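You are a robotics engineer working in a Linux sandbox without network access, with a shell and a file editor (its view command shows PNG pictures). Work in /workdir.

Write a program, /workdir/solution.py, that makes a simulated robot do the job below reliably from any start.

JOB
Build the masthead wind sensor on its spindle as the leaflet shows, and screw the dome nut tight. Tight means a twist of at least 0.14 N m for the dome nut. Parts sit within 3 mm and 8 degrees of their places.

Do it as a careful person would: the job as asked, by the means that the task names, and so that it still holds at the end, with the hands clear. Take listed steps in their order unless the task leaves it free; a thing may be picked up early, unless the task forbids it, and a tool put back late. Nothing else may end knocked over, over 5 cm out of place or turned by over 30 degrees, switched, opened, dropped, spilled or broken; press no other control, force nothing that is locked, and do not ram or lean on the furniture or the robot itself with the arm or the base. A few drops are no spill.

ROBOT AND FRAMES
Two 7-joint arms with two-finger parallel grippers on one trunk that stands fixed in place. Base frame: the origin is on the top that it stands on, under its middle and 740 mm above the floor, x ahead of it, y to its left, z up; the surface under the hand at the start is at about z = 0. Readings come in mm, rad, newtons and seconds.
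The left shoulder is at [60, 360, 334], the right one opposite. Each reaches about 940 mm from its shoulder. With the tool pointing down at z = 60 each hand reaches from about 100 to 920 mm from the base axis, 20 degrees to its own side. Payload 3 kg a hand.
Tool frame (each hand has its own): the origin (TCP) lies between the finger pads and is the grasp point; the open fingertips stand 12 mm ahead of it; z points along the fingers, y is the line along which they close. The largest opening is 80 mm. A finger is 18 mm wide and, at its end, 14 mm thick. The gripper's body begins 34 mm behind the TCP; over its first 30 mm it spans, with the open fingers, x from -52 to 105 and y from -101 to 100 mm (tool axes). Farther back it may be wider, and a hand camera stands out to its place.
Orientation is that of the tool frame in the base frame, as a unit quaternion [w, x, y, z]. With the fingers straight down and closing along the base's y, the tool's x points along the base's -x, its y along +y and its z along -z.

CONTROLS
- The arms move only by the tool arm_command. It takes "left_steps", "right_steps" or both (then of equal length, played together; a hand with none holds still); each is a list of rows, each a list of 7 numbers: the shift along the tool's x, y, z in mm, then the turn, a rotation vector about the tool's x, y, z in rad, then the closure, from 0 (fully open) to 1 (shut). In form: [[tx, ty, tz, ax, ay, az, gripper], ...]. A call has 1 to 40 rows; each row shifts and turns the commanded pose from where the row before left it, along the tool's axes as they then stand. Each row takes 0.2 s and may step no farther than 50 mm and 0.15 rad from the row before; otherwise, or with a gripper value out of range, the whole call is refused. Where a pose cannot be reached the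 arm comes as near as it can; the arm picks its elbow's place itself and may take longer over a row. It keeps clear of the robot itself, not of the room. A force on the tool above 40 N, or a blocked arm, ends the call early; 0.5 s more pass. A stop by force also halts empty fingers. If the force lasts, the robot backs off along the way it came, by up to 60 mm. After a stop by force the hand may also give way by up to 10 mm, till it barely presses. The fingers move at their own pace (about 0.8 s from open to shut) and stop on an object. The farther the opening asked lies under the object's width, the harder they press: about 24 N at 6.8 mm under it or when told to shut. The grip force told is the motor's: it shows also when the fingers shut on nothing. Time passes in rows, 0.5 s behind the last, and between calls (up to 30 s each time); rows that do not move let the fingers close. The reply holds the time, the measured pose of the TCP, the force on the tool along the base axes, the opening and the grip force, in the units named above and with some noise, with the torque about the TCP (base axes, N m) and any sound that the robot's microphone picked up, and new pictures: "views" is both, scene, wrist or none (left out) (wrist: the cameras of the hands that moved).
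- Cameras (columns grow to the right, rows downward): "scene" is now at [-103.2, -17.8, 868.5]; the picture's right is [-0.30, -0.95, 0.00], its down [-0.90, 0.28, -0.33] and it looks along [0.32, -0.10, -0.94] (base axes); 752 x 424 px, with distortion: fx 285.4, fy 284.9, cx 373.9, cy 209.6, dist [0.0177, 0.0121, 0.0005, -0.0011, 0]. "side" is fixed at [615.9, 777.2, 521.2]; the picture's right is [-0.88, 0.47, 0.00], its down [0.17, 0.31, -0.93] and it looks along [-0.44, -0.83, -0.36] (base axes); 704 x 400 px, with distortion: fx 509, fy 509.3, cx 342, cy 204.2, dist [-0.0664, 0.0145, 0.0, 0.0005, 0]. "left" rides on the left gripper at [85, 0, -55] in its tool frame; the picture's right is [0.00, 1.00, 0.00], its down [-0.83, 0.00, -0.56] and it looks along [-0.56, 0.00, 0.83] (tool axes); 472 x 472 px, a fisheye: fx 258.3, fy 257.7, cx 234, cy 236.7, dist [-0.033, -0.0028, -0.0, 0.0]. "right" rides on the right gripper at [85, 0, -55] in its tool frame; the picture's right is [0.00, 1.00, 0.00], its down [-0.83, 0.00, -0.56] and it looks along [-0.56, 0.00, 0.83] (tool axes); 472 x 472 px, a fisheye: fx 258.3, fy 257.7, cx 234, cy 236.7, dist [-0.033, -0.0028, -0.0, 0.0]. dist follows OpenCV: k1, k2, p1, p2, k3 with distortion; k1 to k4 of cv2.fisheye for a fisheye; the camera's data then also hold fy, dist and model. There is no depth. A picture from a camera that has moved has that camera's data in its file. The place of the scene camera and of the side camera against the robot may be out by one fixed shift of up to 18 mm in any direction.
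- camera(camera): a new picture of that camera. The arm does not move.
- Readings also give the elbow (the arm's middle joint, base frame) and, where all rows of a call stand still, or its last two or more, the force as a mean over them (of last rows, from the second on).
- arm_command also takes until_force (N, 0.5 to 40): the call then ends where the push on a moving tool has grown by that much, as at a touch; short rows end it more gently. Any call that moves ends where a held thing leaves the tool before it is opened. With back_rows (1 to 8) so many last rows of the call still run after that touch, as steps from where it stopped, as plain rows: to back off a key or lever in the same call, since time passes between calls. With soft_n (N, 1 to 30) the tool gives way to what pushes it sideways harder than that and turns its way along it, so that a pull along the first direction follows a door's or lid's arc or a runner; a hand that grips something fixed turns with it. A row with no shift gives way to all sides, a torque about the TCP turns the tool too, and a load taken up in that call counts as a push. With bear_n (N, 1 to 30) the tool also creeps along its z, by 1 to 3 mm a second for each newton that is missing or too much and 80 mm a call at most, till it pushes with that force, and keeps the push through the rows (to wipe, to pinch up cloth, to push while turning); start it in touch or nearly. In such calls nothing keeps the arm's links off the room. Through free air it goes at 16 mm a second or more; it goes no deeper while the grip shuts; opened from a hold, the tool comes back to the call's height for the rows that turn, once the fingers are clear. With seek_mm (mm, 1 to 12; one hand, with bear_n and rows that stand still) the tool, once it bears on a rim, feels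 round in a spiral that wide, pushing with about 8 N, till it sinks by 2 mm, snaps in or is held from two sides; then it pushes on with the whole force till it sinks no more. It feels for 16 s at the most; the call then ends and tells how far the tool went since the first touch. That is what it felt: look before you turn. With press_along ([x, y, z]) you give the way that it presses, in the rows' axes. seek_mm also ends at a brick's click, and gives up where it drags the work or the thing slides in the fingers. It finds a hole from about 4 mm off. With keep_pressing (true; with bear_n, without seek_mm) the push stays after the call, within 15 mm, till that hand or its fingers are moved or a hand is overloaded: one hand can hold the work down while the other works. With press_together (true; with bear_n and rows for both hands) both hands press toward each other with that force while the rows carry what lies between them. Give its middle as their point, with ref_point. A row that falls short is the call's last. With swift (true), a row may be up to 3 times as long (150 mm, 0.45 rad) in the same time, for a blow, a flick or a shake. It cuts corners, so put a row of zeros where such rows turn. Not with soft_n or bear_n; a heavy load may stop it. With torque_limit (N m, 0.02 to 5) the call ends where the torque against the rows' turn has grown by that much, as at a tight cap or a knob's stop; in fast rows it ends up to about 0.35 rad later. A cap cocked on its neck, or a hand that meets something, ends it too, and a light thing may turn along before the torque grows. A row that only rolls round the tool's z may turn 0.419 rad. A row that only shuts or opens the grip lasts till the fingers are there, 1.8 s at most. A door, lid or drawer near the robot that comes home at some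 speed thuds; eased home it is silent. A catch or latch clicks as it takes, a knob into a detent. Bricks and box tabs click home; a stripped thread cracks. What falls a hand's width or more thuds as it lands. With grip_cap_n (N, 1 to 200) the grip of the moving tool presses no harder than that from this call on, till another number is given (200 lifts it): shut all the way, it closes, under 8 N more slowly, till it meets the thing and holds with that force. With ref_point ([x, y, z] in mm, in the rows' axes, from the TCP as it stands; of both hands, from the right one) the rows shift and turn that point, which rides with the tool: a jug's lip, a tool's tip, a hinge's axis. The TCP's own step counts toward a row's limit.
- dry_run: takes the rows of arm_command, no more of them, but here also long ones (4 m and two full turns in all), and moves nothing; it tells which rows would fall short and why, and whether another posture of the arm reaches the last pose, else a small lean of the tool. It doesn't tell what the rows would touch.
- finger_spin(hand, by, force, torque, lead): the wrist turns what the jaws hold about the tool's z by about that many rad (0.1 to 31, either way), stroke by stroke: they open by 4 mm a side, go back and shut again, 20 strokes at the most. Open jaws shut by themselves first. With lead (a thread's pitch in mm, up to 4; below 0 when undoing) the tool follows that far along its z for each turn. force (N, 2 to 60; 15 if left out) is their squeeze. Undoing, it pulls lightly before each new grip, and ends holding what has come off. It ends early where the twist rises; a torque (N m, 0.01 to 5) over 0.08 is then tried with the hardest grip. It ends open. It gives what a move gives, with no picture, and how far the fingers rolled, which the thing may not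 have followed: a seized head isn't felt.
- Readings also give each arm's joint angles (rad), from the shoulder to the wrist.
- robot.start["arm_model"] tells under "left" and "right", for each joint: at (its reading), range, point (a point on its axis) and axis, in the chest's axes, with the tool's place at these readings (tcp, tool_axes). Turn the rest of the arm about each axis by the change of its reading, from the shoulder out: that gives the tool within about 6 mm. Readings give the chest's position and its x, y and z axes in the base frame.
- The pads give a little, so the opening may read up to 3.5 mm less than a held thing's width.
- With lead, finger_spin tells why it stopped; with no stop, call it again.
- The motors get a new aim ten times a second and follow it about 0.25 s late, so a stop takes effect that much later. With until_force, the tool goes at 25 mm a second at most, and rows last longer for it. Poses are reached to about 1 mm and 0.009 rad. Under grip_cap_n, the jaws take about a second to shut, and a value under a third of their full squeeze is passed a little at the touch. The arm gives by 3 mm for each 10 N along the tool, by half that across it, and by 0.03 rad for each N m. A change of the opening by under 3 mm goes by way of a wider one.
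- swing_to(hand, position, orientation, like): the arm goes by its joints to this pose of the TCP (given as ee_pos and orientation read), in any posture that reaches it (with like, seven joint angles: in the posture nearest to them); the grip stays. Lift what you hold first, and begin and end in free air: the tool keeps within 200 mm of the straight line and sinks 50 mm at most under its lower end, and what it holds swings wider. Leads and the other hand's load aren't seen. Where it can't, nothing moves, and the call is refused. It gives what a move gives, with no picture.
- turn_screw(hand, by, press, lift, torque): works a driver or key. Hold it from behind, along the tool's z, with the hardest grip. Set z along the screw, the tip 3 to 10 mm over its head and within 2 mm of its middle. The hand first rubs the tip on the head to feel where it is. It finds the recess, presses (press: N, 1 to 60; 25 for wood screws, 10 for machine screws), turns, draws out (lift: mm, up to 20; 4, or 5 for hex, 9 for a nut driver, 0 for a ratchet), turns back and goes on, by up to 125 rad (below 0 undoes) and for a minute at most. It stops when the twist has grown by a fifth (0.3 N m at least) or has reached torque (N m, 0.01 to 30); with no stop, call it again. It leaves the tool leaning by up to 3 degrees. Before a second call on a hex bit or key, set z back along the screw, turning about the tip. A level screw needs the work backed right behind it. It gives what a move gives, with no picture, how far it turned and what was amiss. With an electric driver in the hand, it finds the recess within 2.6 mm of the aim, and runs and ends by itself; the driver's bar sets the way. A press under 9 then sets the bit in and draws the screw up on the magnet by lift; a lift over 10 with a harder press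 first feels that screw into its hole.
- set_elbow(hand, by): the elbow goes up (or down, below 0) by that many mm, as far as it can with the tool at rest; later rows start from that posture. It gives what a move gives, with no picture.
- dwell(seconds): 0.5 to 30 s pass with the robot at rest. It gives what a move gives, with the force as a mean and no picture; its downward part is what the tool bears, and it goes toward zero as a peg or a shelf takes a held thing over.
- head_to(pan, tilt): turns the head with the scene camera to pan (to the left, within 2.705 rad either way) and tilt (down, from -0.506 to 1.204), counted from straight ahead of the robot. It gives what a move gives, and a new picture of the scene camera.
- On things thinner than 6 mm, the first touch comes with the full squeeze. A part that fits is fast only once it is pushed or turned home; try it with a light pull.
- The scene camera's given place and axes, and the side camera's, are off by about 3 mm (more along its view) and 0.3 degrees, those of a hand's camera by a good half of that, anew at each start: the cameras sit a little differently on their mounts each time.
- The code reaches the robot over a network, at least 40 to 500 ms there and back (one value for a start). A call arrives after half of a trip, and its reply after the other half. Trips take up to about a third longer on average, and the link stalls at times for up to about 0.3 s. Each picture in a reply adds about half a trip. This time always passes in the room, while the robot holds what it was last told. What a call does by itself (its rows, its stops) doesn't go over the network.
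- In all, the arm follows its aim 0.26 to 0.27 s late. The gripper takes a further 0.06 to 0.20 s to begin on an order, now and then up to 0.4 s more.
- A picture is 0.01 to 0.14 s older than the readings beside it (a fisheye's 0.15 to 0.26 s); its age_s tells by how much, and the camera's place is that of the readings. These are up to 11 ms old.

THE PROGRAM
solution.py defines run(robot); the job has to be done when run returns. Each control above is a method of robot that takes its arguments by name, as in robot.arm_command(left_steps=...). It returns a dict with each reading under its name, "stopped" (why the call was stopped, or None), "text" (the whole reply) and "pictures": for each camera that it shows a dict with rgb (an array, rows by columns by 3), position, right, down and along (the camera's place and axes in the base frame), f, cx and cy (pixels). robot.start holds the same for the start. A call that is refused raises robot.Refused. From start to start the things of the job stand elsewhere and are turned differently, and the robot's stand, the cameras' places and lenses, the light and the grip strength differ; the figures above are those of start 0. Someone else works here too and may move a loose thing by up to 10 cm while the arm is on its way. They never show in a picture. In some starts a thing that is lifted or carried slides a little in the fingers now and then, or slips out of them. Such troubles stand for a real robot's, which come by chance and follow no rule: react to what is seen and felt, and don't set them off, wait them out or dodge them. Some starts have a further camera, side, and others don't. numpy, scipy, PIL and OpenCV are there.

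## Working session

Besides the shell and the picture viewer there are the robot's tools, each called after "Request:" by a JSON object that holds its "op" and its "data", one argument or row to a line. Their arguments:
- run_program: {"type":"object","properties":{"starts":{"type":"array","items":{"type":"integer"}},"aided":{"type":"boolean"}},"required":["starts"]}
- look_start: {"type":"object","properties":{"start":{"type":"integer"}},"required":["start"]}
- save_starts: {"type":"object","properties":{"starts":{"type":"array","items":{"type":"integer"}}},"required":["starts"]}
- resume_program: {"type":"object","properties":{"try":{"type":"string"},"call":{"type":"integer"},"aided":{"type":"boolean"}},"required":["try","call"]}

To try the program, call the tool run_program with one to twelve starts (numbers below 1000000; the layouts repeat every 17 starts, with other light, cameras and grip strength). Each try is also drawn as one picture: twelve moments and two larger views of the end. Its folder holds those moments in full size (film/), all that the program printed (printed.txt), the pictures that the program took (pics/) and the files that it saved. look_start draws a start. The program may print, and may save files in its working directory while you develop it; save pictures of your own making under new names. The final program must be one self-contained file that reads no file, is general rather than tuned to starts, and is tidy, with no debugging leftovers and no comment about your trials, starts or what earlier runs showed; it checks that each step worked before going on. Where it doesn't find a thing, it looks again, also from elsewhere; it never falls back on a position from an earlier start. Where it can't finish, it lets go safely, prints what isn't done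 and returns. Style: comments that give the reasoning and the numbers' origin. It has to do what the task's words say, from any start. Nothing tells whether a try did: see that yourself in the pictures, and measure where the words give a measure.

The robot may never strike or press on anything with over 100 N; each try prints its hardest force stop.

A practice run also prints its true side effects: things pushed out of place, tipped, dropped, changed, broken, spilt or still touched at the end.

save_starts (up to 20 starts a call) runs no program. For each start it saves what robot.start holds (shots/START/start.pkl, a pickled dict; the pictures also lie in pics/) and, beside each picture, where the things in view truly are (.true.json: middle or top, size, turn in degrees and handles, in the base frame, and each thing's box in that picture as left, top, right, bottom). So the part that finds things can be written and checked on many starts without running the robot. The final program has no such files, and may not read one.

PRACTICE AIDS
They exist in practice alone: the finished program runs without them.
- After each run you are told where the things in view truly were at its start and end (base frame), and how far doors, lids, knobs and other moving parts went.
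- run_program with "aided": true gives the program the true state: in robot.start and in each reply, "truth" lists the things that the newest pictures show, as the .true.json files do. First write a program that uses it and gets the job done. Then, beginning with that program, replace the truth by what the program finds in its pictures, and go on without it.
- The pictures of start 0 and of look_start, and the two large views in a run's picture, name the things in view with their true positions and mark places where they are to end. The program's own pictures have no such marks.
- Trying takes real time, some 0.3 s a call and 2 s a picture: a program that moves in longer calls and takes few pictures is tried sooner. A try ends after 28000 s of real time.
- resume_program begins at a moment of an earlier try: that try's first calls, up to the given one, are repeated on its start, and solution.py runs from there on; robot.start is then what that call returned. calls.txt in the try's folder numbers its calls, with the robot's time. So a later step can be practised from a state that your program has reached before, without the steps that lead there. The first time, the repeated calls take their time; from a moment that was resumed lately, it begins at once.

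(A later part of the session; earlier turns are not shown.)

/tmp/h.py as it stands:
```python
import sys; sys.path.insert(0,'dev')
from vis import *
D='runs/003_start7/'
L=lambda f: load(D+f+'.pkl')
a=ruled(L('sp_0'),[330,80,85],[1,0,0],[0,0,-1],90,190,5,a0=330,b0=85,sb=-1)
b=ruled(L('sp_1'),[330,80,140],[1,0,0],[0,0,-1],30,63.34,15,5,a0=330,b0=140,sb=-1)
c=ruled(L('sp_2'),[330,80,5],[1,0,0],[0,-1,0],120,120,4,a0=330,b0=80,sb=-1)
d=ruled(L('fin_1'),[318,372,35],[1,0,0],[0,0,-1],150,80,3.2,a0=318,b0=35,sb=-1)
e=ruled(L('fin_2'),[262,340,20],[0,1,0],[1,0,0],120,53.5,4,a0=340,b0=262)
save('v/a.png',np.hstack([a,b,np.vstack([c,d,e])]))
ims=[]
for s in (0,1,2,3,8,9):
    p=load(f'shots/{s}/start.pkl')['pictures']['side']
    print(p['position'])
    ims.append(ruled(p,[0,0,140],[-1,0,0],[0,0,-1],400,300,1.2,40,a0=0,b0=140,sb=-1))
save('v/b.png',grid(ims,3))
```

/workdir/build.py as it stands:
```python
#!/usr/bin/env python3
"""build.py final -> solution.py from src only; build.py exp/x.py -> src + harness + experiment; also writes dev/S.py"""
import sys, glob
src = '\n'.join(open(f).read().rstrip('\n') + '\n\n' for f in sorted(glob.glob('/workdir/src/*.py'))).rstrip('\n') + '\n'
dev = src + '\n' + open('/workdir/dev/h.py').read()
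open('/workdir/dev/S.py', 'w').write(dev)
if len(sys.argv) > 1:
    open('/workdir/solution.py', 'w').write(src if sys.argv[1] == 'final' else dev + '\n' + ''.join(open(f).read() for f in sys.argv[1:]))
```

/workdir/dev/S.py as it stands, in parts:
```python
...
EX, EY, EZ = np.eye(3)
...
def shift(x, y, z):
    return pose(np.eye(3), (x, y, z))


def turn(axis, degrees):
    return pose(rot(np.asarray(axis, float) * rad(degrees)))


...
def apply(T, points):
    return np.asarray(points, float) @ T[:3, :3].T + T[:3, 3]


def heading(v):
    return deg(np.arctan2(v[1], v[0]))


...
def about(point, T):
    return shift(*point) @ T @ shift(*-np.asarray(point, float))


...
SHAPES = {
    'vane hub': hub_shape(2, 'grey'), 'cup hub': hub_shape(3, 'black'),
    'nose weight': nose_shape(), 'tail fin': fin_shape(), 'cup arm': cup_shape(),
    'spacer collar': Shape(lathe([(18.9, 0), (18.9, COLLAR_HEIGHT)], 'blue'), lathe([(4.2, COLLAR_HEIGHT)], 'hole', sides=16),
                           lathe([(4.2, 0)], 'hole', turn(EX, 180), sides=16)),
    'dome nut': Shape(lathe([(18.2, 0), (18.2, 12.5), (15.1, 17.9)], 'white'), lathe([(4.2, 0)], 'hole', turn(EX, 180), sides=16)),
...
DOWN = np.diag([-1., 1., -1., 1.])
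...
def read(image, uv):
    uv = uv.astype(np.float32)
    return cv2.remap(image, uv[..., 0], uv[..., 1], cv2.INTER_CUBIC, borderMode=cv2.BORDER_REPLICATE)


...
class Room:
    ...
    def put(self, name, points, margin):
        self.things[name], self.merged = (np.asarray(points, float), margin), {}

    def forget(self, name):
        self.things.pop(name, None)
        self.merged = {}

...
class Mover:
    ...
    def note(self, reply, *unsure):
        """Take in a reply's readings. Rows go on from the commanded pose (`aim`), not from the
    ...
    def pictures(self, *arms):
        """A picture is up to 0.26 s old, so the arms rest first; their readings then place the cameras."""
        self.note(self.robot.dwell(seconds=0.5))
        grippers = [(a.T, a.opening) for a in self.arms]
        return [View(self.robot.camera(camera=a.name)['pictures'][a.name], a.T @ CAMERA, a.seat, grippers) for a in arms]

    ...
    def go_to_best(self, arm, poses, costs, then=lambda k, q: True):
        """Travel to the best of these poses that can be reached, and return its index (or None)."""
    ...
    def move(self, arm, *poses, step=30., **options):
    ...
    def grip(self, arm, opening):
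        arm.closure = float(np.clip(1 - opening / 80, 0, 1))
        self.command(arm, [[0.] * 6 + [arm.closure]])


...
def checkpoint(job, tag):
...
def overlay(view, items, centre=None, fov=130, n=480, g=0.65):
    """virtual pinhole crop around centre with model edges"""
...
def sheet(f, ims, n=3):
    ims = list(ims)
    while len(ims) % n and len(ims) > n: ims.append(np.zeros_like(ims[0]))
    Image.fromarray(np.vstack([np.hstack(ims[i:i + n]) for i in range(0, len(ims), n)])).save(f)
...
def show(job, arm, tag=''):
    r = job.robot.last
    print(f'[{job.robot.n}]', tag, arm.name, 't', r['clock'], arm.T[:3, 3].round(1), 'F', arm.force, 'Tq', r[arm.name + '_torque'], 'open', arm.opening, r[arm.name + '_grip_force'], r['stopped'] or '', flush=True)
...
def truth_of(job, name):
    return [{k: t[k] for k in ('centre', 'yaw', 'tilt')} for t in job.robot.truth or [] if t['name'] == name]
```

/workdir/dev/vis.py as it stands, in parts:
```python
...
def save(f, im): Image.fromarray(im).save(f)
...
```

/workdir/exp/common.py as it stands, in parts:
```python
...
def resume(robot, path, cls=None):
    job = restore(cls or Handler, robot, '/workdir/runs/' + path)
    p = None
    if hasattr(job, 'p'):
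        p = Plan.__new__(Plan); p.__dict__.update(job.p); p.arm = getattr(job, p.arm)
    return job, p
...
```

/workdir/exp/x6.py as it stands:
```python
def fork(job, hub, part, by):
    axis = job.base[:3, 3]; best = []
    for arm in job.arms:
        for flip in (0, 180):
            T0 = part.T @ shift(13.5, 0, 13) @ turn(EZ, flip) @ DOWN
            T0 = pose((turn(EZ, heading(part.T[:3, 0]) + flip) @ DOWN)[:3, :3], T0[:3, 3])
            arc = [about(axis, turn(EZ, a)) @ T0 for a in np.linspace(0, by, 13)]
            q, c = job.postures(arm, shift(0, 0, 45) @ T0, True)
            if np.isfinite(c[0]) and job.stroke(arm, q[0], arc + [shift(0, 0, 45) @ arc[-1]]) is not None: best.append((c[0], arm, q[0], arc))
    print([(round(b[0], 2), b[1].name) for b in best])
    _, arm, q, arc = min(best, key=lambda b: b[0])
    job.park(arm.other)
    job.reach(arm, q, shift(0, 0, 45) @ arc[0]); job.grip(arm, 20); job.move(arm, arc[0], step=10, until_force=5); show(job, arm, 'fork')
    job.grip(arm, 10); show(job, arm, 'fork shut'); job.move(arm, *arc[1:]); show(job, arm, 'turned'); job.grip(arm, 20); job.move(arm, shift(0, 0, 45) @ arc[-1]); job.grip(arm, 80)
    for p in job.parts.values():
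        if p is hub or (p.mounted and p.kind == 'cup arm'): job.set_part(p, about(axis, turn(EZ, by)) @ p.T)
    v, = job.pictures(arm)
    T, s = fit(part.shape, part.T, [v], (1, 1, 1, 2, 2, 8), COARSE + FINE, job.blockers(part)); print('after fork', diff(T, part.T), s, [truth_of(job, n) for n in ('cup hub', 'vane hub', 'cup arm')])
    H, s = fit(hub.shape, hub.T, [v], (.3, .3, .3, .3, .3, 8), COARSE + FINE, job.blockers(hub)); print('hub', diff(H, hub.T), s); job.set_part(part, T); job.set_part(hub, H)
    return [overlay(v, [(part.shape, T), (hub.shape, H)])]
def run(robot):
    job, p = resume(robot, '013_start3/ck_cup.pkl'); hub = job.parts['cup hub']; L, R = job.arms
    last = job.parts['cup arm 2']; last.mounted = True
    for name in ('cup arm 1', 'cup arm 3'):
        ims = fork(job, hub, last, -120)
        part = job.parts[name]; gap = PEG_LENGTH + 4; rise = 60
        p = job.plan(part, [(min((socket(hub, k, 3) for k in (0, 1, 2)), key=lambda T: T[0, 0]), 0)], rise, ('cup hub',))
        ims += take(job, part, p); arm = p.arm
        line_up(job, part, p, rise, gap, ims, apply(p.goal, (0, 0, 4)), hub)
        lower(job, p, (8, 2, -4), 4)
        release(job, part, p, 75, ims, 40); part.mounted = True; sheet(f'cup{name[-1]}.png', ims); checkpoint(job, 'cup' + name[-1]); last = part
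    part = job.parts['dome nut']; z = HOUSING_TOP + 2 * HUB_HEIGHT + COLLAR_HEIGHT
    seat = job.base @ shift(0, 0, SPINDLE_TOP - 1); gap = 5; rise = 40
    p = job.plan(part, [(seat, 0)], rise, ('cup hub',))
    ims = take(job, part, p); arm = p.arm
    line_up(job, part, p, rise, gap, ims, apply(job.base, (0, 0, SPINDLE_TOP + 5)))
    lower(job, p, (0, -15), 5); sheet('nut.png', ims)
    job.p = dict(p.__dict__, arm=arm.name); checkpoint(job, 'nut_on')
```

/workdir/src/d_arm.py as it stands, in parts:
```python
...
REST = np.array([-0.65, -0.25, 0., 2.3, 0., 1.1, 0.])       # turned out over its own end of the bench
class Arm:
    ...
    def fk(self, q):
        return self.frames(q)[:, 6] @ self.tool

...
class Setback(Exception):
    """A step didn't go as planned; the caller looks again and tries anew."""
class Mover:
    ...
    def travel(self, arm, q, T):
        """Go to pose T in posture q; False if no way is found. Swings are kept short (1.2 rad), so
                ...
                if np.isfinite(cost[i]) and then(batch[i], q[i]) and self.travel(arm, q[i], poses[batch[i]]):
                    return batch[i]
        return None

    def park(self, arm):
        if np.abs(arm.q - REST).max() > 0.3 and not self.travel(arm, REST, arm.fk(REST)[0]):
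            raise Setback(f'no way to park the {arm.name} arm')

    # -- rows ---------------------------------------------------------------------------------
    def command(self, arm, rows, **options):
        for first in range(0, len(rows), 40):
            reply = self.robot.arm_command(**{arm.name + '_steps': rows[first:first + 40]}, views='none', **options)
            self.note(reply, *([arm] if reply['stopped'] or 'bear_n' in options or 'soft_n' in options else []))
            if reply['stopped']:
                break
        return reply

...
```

```bash
cd /workdir && python - <<'E'
s=open('src/d_arm.py').read()
a=s.index("    def park(self, arm):"); b=s.index("    # -- rows")
s=s[:a]+'''    def park(self, arm):
        """If the other arm bars the way, that one goes first."""
        def rest(a):
            return np.abs(a.q - REST).max() < 0.3 or self.travel(a, REST, a.fk(REST)[0])
        if not (rest(arm) or (rest(arm.other) and rest(arm))):
            raise Setback(f'no way to park the {arm.name} arm')

'''+s[b:]
open('src/d_arm.py','w').write(s)
E
sed -i 's/^    job.park(arm.other)$/    job.park(arm.other)/' exp/x6.py; sed -i 's/    last = job.parts\[.cup arm 2.\]; last.mounted = True/    last = job.parts["cup arm 2"]; last.mounted = True; job.park(R)/; s/part.mounted = True; sheet/part.mounted = True; job.park(arm.other); sheet/' exp/x6.py; ./build.py exp/common.py exp/x6.py
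```

```text
(no output)
```

Request:
{"op": "resume_program", "data": {
  "try": "013_start3",
  "call": 329,
  "aided": true
}}

```text
start 3: the program ran to its end; ended at 665 s after 122 calls; force stops 1, the hardest at 60 N; side effects: wind nut is still touched; picture: runs/015_start3/film.png
truly, at the start (base frame, mm): vane hub middle [312.0, 202.0, 15.0], turned 174.0 degrees; spacer collar middle [321.0, 304.0, 8.0], turned 101.0 degrees; cup hub middle [272.0, -36.0, 15.0], turned -82.0 degrees; tail fin middle [318.0, 372.0, 34.0], turned 0.0 degrees; nose weight middle [393.0, 231.0, 7.0], turned 167.0 degrees; cup arm middle [208.0, 122.0, 7.0], turned 59.0 degrees; cup arm middle [72.0, -133.0, 7.0], turned -114.0 degrees; cup arm middle [445.0, 12.0, 7.0], turned 161.0 degrees; dome nut middle [351.0, -52.0, 11.0], turned -75.0 degrees; leaflet middle [673.0, 57.0, 133.0], turned -93.0 degrees
truly, at the end (base frame, mm): vane hub middle [320.0, 80.0, 77.0], turned 15.0 degrees; spacer collar middle [320.0, 80.0, 99.0], turned -53.0 degrees; cup hub middle [320.0, 80.0, 122.0], turned 67.0 degrees; tail fin middle [389.0, 99.0, 88.0], turned 15.0 degrees; nose weight middle [283.0, 70.0, 80.0], turned -165.0 degrees; cup arm middle [208.0, 122.0, 7.0], turned 59.0 degrees; cup arm middle [341.0, 42.0, 129.0], turned -53.0 degrees; cup arm middle [277.0, 80.0, 130.0], turned -173.0 degrees; dome nut middle [320.0, 80.0, 155.0], turned -1.0 degrees; leaflet middle [673.0, 57.0, 133.0], turned -93.0 degrees
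4 [264.2  79.1 139.7] F [-0.5  0.8  0.4] Tq [0.0, -0.02, 0.02] open 36.2 20.9 
     d=[0.33 0.46 7.67] r=[-0.1 -0.3 -0.2]
[418] to 2 left t 619.4 [264.1  79.1 133.8] F [0.1 0.3 0.3] Tq [0.04, 0.01, -0.04] open 36.2 20.3 
     d=[0.23 0.53 1.83] r=[-0.  -0.3 -0.2]
[419] to -4 left t 620.5 [263.8  79.1 127.7] F [0.4 0.4 0.5] Tq [-0.01, -0.04, -0.01] open 35.0 19.0 
     d=[-0.1   0.46 -4.58] r=[-0.1  0.1 -0.2]
[420] opened left t 621.5 [263.7  79.1 128.2] F [-1.2  0.6  2.9] Tq [-0.04, 0.06, 0.0] open 51.5 0.1 
released d=[ 0.99  4.38 -5.02] r=[0.3 0.2 7.5] 0.29693290843089387 [{'centre': [208.0, 122.0, 7.0], 'yaw': 59.0, 'tilt': 88}, {'centre': [341.0, 42.0, 129.0], 'yaw': -53.0, 'tilt': 4}, {'centre': [277.0, 80.0, 130.0], 'yaw': -173.0, 'tilt': 4}]
== checkpoint cup3 at call 425 clock 628.1
hover fit d=[0.2  0.33 0.33] r=[ 0.3 -0.3  0.4] 0.647117769807042
[434] down right t 643.7 [351.4 -52.4  17.2] F [ 0.1 -0.5 -0.3] Tq [-0.01, -0.04, -0.02] open 50.0 0.0 
[435] shut right t 645.5 [351.4 -52.5  17.3] F [0.  0.3 0.2] Tq [-0.01, -0.02, -0.04] open 35.4 21.3 
[436] up right t 646.9 [351.9 -52.3  62. ] F [-0.9 -0.3 -0.6] Tq [-0.02, 0.03, 0.02] open 35.4 21.1 
held fit d=[ 0.2  -0.53  0.05] r=[-0.1  0.   0. ] 0.6024792061691159
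observer True 0.8413933040000003
[442] hover right t 657.5 [319.9  79.8 203.9] F [-0.1  0.3 -0.7] Tq [0.02, 0.03, -0.01] open 35.4 21.1 
2view fit d=[ 0.09 -0.13 -0.24] r=[-0.5 -0.4  0.1] 0.5922296207859844 single ['d=[ 0.12 -0.08  0.1 ] r=[-0.1 -0.1 -0. ]', 'd=[-0.4   0.37 -0.15] r=[0.8 0.8 0. ]']
[446] hover right t 660.5 [320.6  79.7 169.3] F [-0.8  1.  -0.2] Tq [0.01, -0.02, -0.04] open 35.4 20.8 
2view fit d=[ 0.13 -0.04  0.14] r=[0.1 0.1 0. ] 0.6043338843436453 single ['d=[ 0.11 -0.05  0.09] r=[ 0.1 -0.1  0.1]', 'd=[-0.39  0.13 -0.07] r=[-0.6  1.   0. ]']
[450] to 0 right t 663.4 [320.7  80.  164.1] F [0.2 0.4 0.1] Tq [0.02, 0.0, 0.0] open 35.4 21.2 
     d=[ 0.58 -0.14  0.09] r=[ 0.2  0.3 -0. ]
   [451] arm_command stopped: stopped in row 2 (right hand): the force on the tool changed by as much as was asked; the commanded pose now lies on the row's line, as far along as the tool got
[451] to -15 right t 664.5 [320.3  80.  161.8] F [ 0.4 -0.3  0.7] Tq [-0.01, 0.0, 0.01] open 35.4 21.2 stopped in row 2 (right hand): the force on the tool changed by as much as was asked; the commanded pose now lies on the row's line, as far along as the tool got
     d=[ 0.17 -0.17 -2.21] r=[0.1 0.3 0.1]
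== checkpoint nut_on at call 451 clock 664.5
```

```bash
cd /workdir; cat runs/015*/printed.txt | cut -c1-135 | grep -v 'arm_command stopped' | grep -v '\] \(down\|up\|hover\|opened\)' | head -42
```

```text
[(np.float64(0.85), 'left'), (np.float64(0.39), 'right')]
[339] fork right t 502.2 [290.9  79.2 143.2] F [-0.1 -0.1 -0.1] Tq [0.0, 0.0, 0.01] open 20.1 0.1 
[340] fork shut right t 504.0 [290.8  80.1 142.7] F [0.3 0.  0. ] Tq [-0.01, -0.01, 0.02] open 10.5 0.1 
[341] turned right t 509.4 [334.1 104.7 142. ] F [-0.2 -0.2 -0.6] Tq [0.0, -0.02, 0.0] open 10.5 0.1 
after fork d=[ 0.58 -0.45  0.27] r=[-0.9 -0.2  2.3] 0.7644442664678358 [[{'centre': [320.0, 80.0, 122.0], 'yaw': -177.0, 'tilt': 0}], [
hub d=[ 0.51 -0.   -0.19] r=[-0.  0.  3.] 0.6368328094903529
hover fit d=[-0.54  0.   -0.54] r=[ 0.1  0.  -0.8] 0.6796920608958443
[355] shut right t 526.8 [215.9 131.6  52. ] F [0.3 0.  2.9] Tq [-0.13, -0.11, 0.01] open 0.0 16.6 
held fit d=[-0.12 -0.34 -0.23] r=[ 0.7 -0.3 -0.2] 0.10223066975619201
observer True 0.6770422289999996
2view fit d=[ 0.02 -0.46  1.29] r=[-3.8  2.  -1.3] 0.2806634338484578 single ['d=[ 0.21 -0.33  0.08] r=[ 0.1  0.3 -0.5]', 'd=[ 0.01 -0.
target fit d=[ 0.47 -0.17  0.5 ] r=[ 0.  -0.   0.8] 0.6830984039195772
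2view fit d=[ 1.23 -0.91 -0.88] r=[-1.2  1.7 -2.9] 0.26870931478171567 single ['d=[ 0.37 -0.1   0.08] r=[-0.9  0.1 -0.1]', 'd=[ 0.15 -0
target fit d=[ 0.03 -0.18 -0.08] r=[ 0.1 -0.   0.3] 0.6892682418566051
[372] to 8 right t 550.6 [257.8  36.9 135.6] F [ 0.6 -0.6 -0.4] Tq [-0.01, -0.01, 0.03] open 0.0 16.3 
     d=[-0.35 -0.63  7.97] r=[ 0.1  0.  -0.1]
[373] to 2 right t 551.6 [258.6  37.4 130. ] F [ 0.7  0.2 -0.9] Tq [0.01, 0.02, 0.02] open 0.0 16.8 
     d=[ 0.5  -0.19  2.29] r=[ 0.1  0.1 -0.2]
[374] to -4 right t 552.7 [258.3  37.7 123.9] F [-0.4 -0.8 -0.4] Tq [-0.02, 0.0, -0.02] open 0.0 16.9 
     d=[ 0.2   0.11 -3.81] r=[ 0.1  0.1 -0.2]
released d=[-1.61  1.98 -2.4 ] r=[-0.2 -1.6  1.6] 0.3209562184108804 [{'centre': [208.0, 122.0, 7.0], 'yaw': 59.0, 'tilt': 88}, {'centr
== checkpoint cup1 at call 380 clock 559.5
[(np.float64(0.88), 'left'), (np.float64(0.74), 'left'), (np.float64(0.43), 'right')]
[386] fork right t 571.6 [290.8  79.3 137.9] F [-0.1  0.  -0.7] Tq [-0.02, 0.05, 0.01] open 20.2 0.0 
[387] fork shut right t 572.6 [290.2  79.1 137.5] F [-2.3  0.1 -0.4] Tq [-0.01, 0.04, -0.02] open 10.5 0.4 
[388] turned right t 578.1 [334.1 106.1 138.6] F [ 0.6  2.4 -1.1] Tq [0.01, 0.01, -0.01] open 10.5 0.6 
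after fork d=[-0.87  0.88  0.41] r=[-0.4  0.2 -2.3] 0.06637489312359618 [[{'centre': [320.0, 80.0, 122.0], 'yaw': 55.0, 'tilt': 0}], [{
hub d=[ 0.5  -0.36 -0.37] r=[ -0.1  -0.  -10. ] 0.5675270856845881
hover fit d=[ 0.24 -0.55 -0.2 ] r=[ 0.1 -0.2 -0.2] 0.7749825367433142
[402] shut left t 598.5 [435.1  15.3  20.9] F [-0.1 -0.5  0.3] Tq [0.0, -0.01, 0.0] open 36.2 21.1 
held fit d=[0.55 0.75 0.96] r=[ 1.5 -0.8 -0. ] 0.7442729624412424
observer True 1.2468280539999999
2view fit d=[-0.43  0.04  0.23] r=[ 0.  -0.2  0.3] 0.6130911102370801 single ['d=[-0.03 -0.11  0.03] r=[ 0.1 -0.  -0.1]', 'd=[-0.65  0.
target fit d=[ 0.22  0.31 -0.36] r=[-0.  -0.   1.3] 0.6467008966840118
2view fit d=[0.48 0.1  0.06] r=[-0.1 -0.2 -0.3] 0.6881402472304996 single ['d=[-0.55 -0.21  0.16] r=[ 0.2 -0.   0.2]', 'd=[-0.63 -0.01 
target fit d=[0.3  0.07 0.48] r=[0.  0.1 0.8] 0.6174940945981361
[417] to 8 left t 618.4 [264.2  79.1 139.7] F [-0.5  0.8  0.4] Tq [0.0, -0.02, 0.02] open 36.2 20.9 
     d=[0.33 0.46 7.67] r=[-0.1 -0.3 -0.2]
[418] to 2 left t 619.4 [264.1  79.1 133.8] F [0.1 0.3 0.3] Tq [0.04, 0.01, -0.04] open 36.2 20.3 
     d=[0.23 0.53 1.83] r=[-0.  -0.3 -0.2]
[419] to -4 left t 620.5 [263.8  79.1 127.7] F [0.4 0.4 0.5] Tq [-0.01, -0.04, -0.01] open 35.0 19.0 
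     d=[-0.1   0.46 -4.58] r=[-0.1  0.1 -0.2]
```

```bash
cd /workdir && grep -B3 -A3 'passed its limit' runs/015*/printed.txt | cut -c1-200; grep 'after fork' runs/015*/printed.txt | cut -c60-420; python -c "
from PIL import Image; import numpy as np
a=np.array(Image.open('runs/015_start3/cup1.png')); b=np.array(Image.open('runs/015_start3/cup3.png'))
Image.fromarray(np.vstack([a[:480],b[:960]])).save('v/a.png')"
```

```text
after fork d=[ 0.58 -0.45  0.27] r=[-0.9 -0.2  2.3] 0.7644442664678358 [[{'centre': [320.0, 80.0, 122.0], 'yaw': -177.0, 'tilt': 0}], [{'centre': [320.0, 80.0, 77.0], 'yaw': 3.0, 'tilt': 0}], [{'centr
hub d=[ 0.51 -0.   -0.19] r=[-0.  0.  3.] 0.6368328094903529
hover fit d=[-0.54  0.   -0.54] r=[ 0.1  0.  -0.8] 0.6796920608958443
   [354] arm_command stopped: stopped in row 4 (right hand): the force on the tool passed its limit at 60 N (the readings are from after the stop); the commanded pose is now the measured one
[354] down right t 525.5 [216.1 131.   51.1] F [-2.6 -0.3  1. ] Tq [-0.04, -0.16, -0.09] open 51.9 0.2 stopped in row 4 (right hand): the force on the tool passed its limit at 60 N (the readings are f
[355] shut right t 526.8 [215.9 131.6  52. ] F [0.3 0.  2.9] Tq [-0.13, -0.11, 0.01] open 0.0 16.6 
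[356] up right t 528.0 [215.9 130.9  96.6] F [ 0.9  0.8 -1. ] Tq [-0.02, 0.03, -0.02] open 0.0 17.2 
held fit d=[-0.12 -0.34 -0.23] r=[ 0.7 -0.3 -0.2] 0.10223066975619201
42664678358 [[{'centre': [320.0, 80.0, 122.0], 'yaw': -177.0, 'tilt': 0}], [{'centre': [320.0, 80.0, 77.0], 'yaw': 3.0, 'tilt': 0}], [{'centre': [208.0, 122.0, 7.0], 'yaw': 59.0, 'tilt': 88}, {'centre': [345.0, 116.0, 131.0], 'yaw': 63.0, 'tilt': 6}, {'centre': [445.0, 12.0, 7.0], 'yaw': 161.0, 'tilt': 88}]]
489312359618 [[{'centre': [320.0, 80.0, 122.0], 'yaw': 55.0, 'tilt': 0}], [{'centre': [320.0, 80.0, 77.0], 'yaw': 3.0, 'tilt': 0}], [{'centre': [208.0, 122.0, 7.0], 'yaw': 59.0, 'tilt': 88}, {'centre': [333.0, 39.0, 130.0], 'yaw': -65.0, 'tilt': 4}, {'centre': [445.0, 12.0, 7.0], 'yaw': 161.0, 'tilt': 88}]]
```

View /workdir/v/a.png

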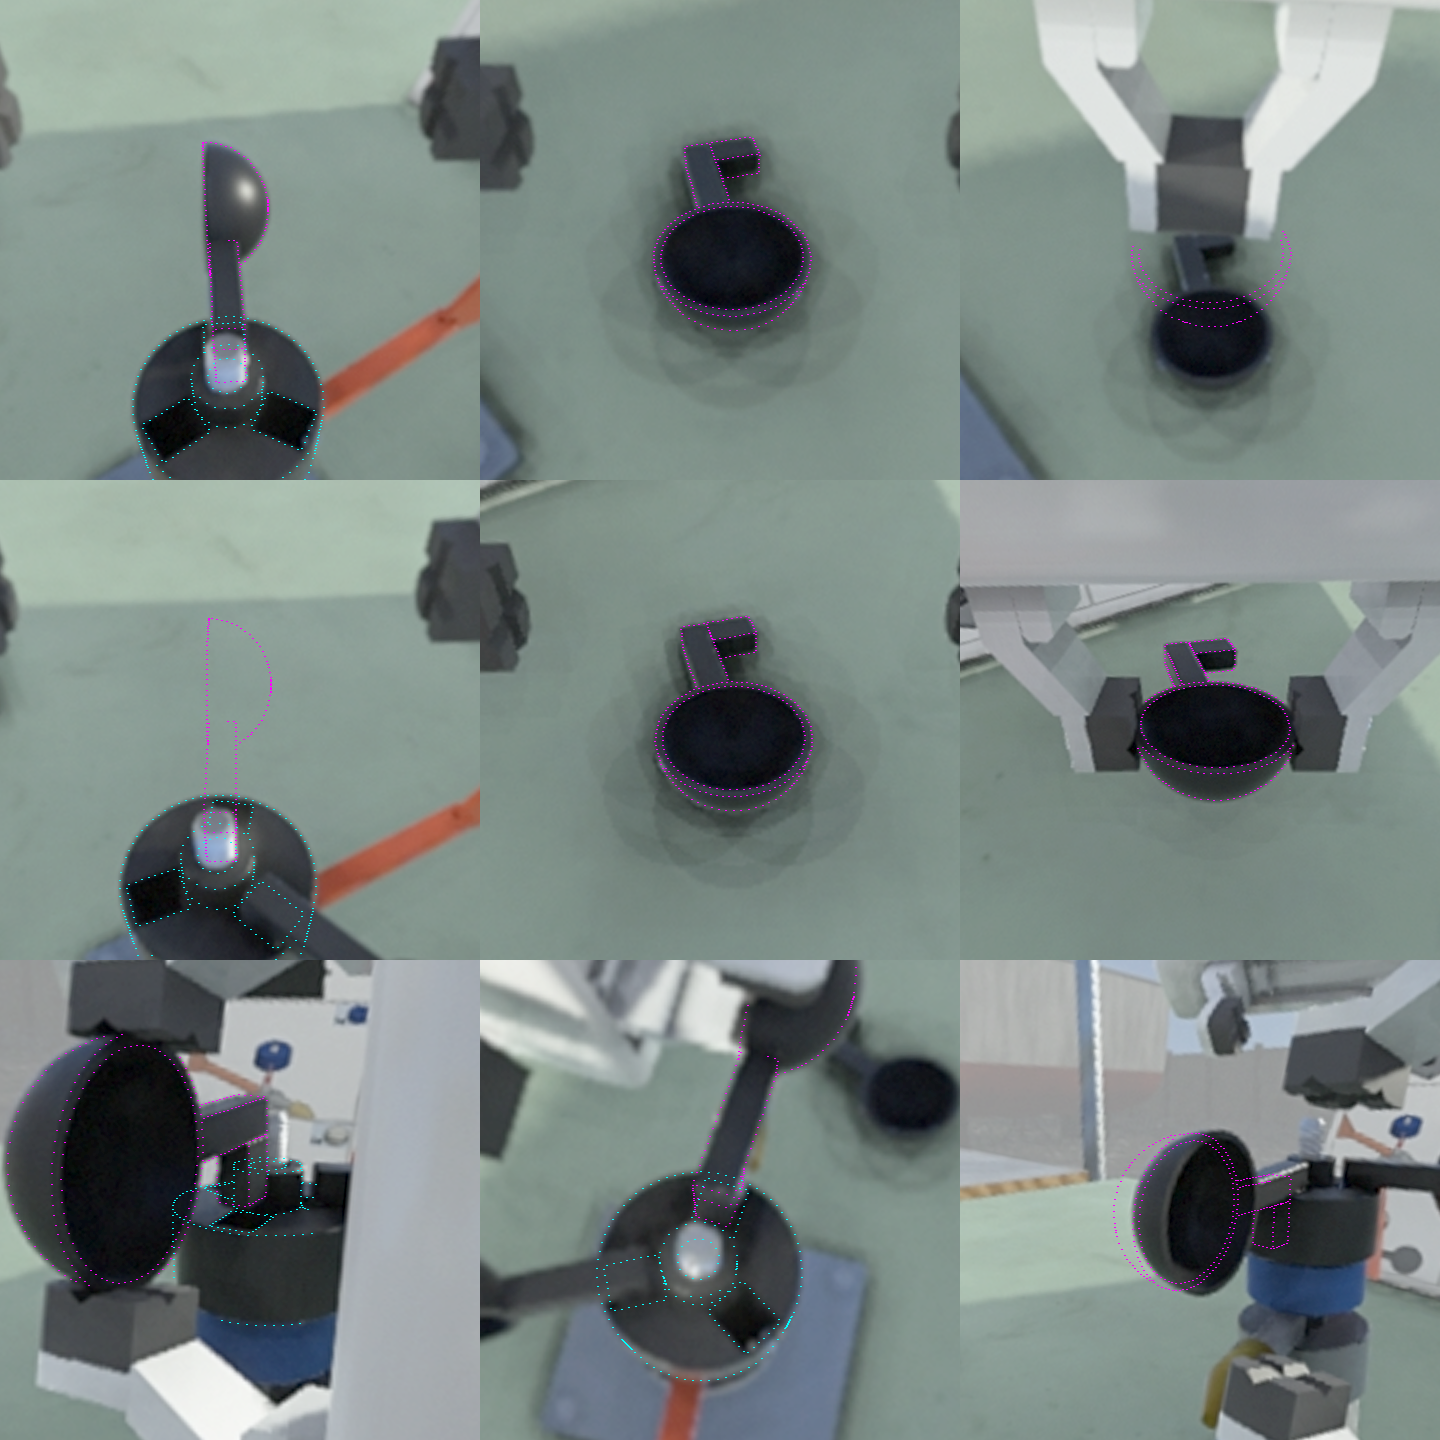

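```bash
cd /workdir
cat > exp/x7.py <<'E'
def run(robot):
    job, p = resume(robot, '015_start3/ck_nut_on.pkl'); arm = p.arm; part = job.parts['dome nut']; ims = []
    for k in range(6):
        r = job.note(job.robot.finger_spin(hand=arm.name, by=12.6, force=15, torque=0.2, lead=1.25), arm); show(job, arm, 'spin')
        print([l for l in r['text'].split('\n') if not l.startswith(('left', 'right', 'chest', 'clock'))], [k for k in r if not k.startswith(('left', 'right', 'chest', 'clock'))], heading(arm.T[:3, 0]))
        vs = job.pictures(arm.other); print('   ', [truth_of(job, n) for n in ('dome nut', 'cup hub', 'vane hub')]); ims += [overlay(vs[0], [], apply(job.base, (0, 0, 140)), 120)]
        if r['stopped'] or 'tight' in r['text']: break
    sheet('a.png', ims); checkpoint(job, 'nut')
E
./build.py exp/common.py exp/x7.py
```

```text
(no output)
```

Request:
{"op": "resume_program", "data": {
  "try": "015_start3",
  "call": 451,
  "aided": true
}}

```text
start 3: the program ran to its end; ended at 828 s after 9 calls; force stops 1, the hardest at 46 N; side effects: none; picture: runs/016_start3/film.png
truly, at the start (base frame, mm): vane hub middle [312.0, 202.0, 15.0], turned 174.0 degrees; spacer collar middle [321.0, 304.0, 8.0], turned 101.0 degrees; cup hub middle [272.0, -36.0, 15.0], turned -82.0 degrees; tail fin middle [318.0, 372.0, 34.0], turned 0.0 degrees; nose weight middle [393.0, 231.0, 7.0], turned 167.0 degrees; cup arm middle [208.0, 122.0, 7.0], turned 59.0 degrees; cup arm middle [72.0, -133.0, 7.0], turned -114.0 degrees; cup arm middle [445.0, 12.0, 7.0], turned 161.0 degrees; dome nut middle [351.0, -52.0, 11.0], turned -75.0 degrees; leaflet middle [673.0, 57.0, 133.0], turned -93.0 degrees
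truly, at the end (base frame, mm): vane hub middle [320.0, 80.0, 77.0], turned 17.0 degrees; spacer collar middle [320.0, 80.0, 99.0], turned -19.0 degrees; cup hub middle [320.0, 80.0, 122.0], turned 131.0 degrees; tail fin middle [389.0, 102.0, 88.0], turned 17.0 degrees; nose weight middle [284.0, 69.0, 80.0], turned -163.0 degrees; cup arm middle [208.0, 122.0, 7.0], turned 59.0 degrees; cup arm middle [363.0, 83.0, 130.0], turned 11.0 degrees; cup arm middle [301.0, 41.0, 130.0], turned -109.0 degrees; dome nut middle [320.0, 80.0, 147.0], turned 7.0 degrees; leaflet middle [673.0, 57.0, 133.0], turned -93.0 degrees
[452] spin right t 718.6 [320.2  79.8 158.2] F [-0.6  0.3 -0.7] Tq [-0.04, 0.03, 0.0] open 54.4 0.0 
['stops so far: 3, the hardest at 46 N', 'fingers rolled: 12.601', 'strokes: 6'] ['stopped', 'text', 'stops so far', 'fingers rolled', 'strokes', 'truth', 'pictures'] -32.52090225865
    [[{'centre': [320.0, 80.0, 152.0], 'yaw': -1.0, 'tilt': 0}], [{'centre': [320.0, 80.0, 122.0], 'yaw': 67.0, 'tilt': 1}], [{'centre': [320.0, 80.0, 77.0], 'yaw': 15.0, 'tilt': 0}]]
[455] spin right t 773.3 [320.1  80.3 153.7] F [-0.5 -0.7 -0.2] Tq [0.0, -0.01, 0.01] open 54.4 0.1 
['stops so far: 3, the hardest at 46 N', 'fingers rolled: 12.601', 'strokes: 6'] ['stopped', 'text', 'stops so far', 'fingers rolled', 'strokes', 'truth', 'pictures'] -34.9155741844587
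    [[{'centre': [320.0, 80.0, 150.0], 'yaw': -2.0, 'tilt': 0}], [{'centre': [320.0, 80.0, 122.0], 'yaw': 67.0, 'tilt': 1}], [{'centre': [320.0, 80.0, 77.0], 'yaw': 15.0, 'tilt': 0}]]
   [458] finger_spin stopped: the twist at the wrist rose to the torque asked for
[458] spin right t 826.5 [320.4  80.1 149.8] F [-0.3 -0.4  0.1] Tq [-0.01, -0.01, 0.0] open 54.9 0.0 the twist at the wrist rose to the torque asked for
['stops so far: 3, the hardest at 46 N', 'fingers rolled: 11.711', 'strokes: 6', 'stopped: the twist at the wrist rose to the torque asked for'] ['stopped', 'text', 'stops so far', 'fingers rolled', 'strokes', 'truth', 'pictures'] -157.62210889342526
    [[{'centre': [320.0, 80.0, 147.0], 'yaw': 7.0, 'tilt': 0}], [{'centre': [320.0, 80.0, 122.0], 'yaw': 131.0, 'tilt': 0}], [{'centre': [320.0, 80.0, 77.0], 'yaw': 17.0, 'tilt': 0}]]
== checkpoint nut at call 460 clock 827.7
```

```bash
cd /workdir
cat > exp/x8.py <<'E'
def run(robot):
    job, p = resume(robot, '016_start3/ck_nut.pkl'); arm = p.arm
    T = shift(*job.base[:2, 3], 155) @ turn(EZ, heading(arm.T[:3, 0])) @ DOWN; arm.closure = 1 - 54 / 80
    job.move(arm, T); job.grip(arm, 0); show(job, arm, 'gripped')
    def tq():
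        r = job.note(job.robot.dwell(seconds=1.5)); return r[arm.name + '_torque'][2], round(heading(arm.T[:3, 0]), 1)
    print(tq(), tq())
    for k in range(16):
        job.move(arm, arm.aim @ turn(EZ, 2)); t = tq(); print(k, t, round(heading(arm.aim[:3, 0]), 1))
        if abs(t[0]) > 0.3: break
    job.grip(arm, 46); job.pictures(arm.other); print([truth_of(job, n) for n in ('dome nut', 'cup hub', 'vane hub')])
    job.move(arm, shift(0, 0, 45) @ arm.aim); job.park(arm.other)
    # do the hubs still turn?
    axis = job.base[:3, 3]; T0 = about(axis, turn(EZ, 17)) @ shift(axis[0] + 122, axis[1], 112) @ turn(EZ, 180) @ DOWN
    job.room.forget('tail fin'); job.room.put('fin', apply(job.base @ shift(0, 0, 82) @ turn(EZ, 17) @ shift(13.7, 0, 0), SHAPES['tail fin'].cloud), 2)
    job.park(arm); arm = job.right
    print(job.go_to_best(arm, np.array([shift(0, 0, 70) @ T0]), np.zeros(1)))
    job.grip(arm, 30); job.move(arm, T0, until_force=5); job.grip(arm, 6)
    for a in (10, 20, 30):
        job.move(arm, about(axis, turn(EZ, a)) @ T0, until_force=4); show(job, arm, 'fin')
    job.grip(arm, 30); job.move(arm, shift(0, 0, 70) @ arm.aim); v, = job.pictures(arm); print([truth_of(job, n) for n in ('dome nut', 'cup hub', 'vane hub')])
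E
./build.py exp/common.py exp/x8.py
```

```text
(no output)
```

Request:
{"op": "resume_program", "data": {
  "try": "016_start3",
  "call": 460,
  "aided": true
}}

```text
start 3: the program ran to its end; ended at 903 s after 40 calls; force stops 0; side effects: none; picture: runs/017_start3/film.png
truly, at the start (base frame, mm): vane hub middle [312.0, 202.0, 15.0], turned 174.0 degrees; spacer collar middle [321.0, 304.0, 8.0], turned 101.0 degrees; cup hub middle [272.0, -36.0, 15.0], turned -82.0 degrees; tail fin middle [318.0, 372.0, 34.0], turned 0.0 degrees; nose weight middle [393.0, 231.0, 7.0], turned 167.0 degrees; cup arm middle [208.0, 122.0, 7.0], turned 59.0 degrees; cup arm middle [72.0, -133.0, 7.0], turned -114.0 degrees; cup arm middle [445.0, 12.0, 7.0], turned 161.0 degrees; dome nut middle [351.0, -52.0, 11.0], turned -75.0 degrees; leaflet middle [673.0, 57.0, 133.0], turned -93.0 degrees
truly, at the end (base frame, mm): vane hub middle [320.0, 80.0, 77.0], turned -1.0 degrees; spacer collar middle [320.0, 80.0, 99.0], turned -76.0 degrees; cup hub middle [320.0, 80.0, 122.0], turned 74.0 degrees; tail fin middle [392.0, 79.0, 88.0], turned -1.0 degrees; nose weight middle [282.0, 81.0, 80.0], turned 179.0 degrees; cup arm middle [208.0, 122.0, 7.0], turned 59.0 degrees; cup arm middle [345.0, 45.0, 129.0], turned -46.0 degrees; cup arm middle [277.0, 76.0, 129.0], turned -166.0 degrees; dome nut middle [320.0, 80.0, 147.0], turned 0.0 degrees; leaflet middle [673.0, 57.0, 133.0], turned -93.0 degrees
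[462] gripped right t 842.5 [319.9  80.2 154.8] F [-0.9 -1.4  0.7] Tq [-0.05, 0.0, -0.01] open 34.6 20.9 
(-0.01, np.float64(143.6)) (0.01, np.float64(143.6))
0 (0.12, np.float64(141.9)) 20.4
1 (0.14, np.float64(139.9)) 18.4
2 (0.11, np.float64(137.7)) 16.4
3 (0.14, np.float64(136.0)) 14.4
4 (0.1, np.float64(134.1)) 12.4
5 (0.25, np.float64(132.2)) 10.4
6 (0.23, np.float64(130.1)) 8.4
7 (0.31, np.float64(128.2)) 6.4
[[{'centre': [320.0, 80.0, 147.0], 'yaw': 0.0, 'tilt': 0}], [{'centre': [320.0, 80.0, 122.0], 'yaw': 74.0, 'tilt': 0}], [{'centre': [320.0, 80.0, 77.0], 'yaw': -1.0, 'tilt': 0}]]
0
[494] fin right t 896.6 [428.8 135.8 112.5] F [ 0.4 -0.2 -0.5] Tq [0.0, 0.0, 0.02] open 6.0 0.1 
[495] fin right t 898.1 [417.4 153.7 112.5] F [ 0.6 -0.2  0.1] Tq [0.0, -0.01, -0.01] open 6.0 0.0 
[496] fin right t 899.6 [403.5 169.4 112.6] F [ 0.4  0.5 -0.1] Tq [0.02, 0.0, 0.0] open 6.0 0.1 
[[{'centre': [320.0, 80.0, 147.0], 'yaw': 0.0, 'tilt': 0}], [{'centre': [320.0, 80.0, 122.0], 'yaw': 74.0, 'tilt': 0}], [{'centre': [320.0, 80.0, 77.0], 'yaw': -1.0, 'tilt': 0}]]
```

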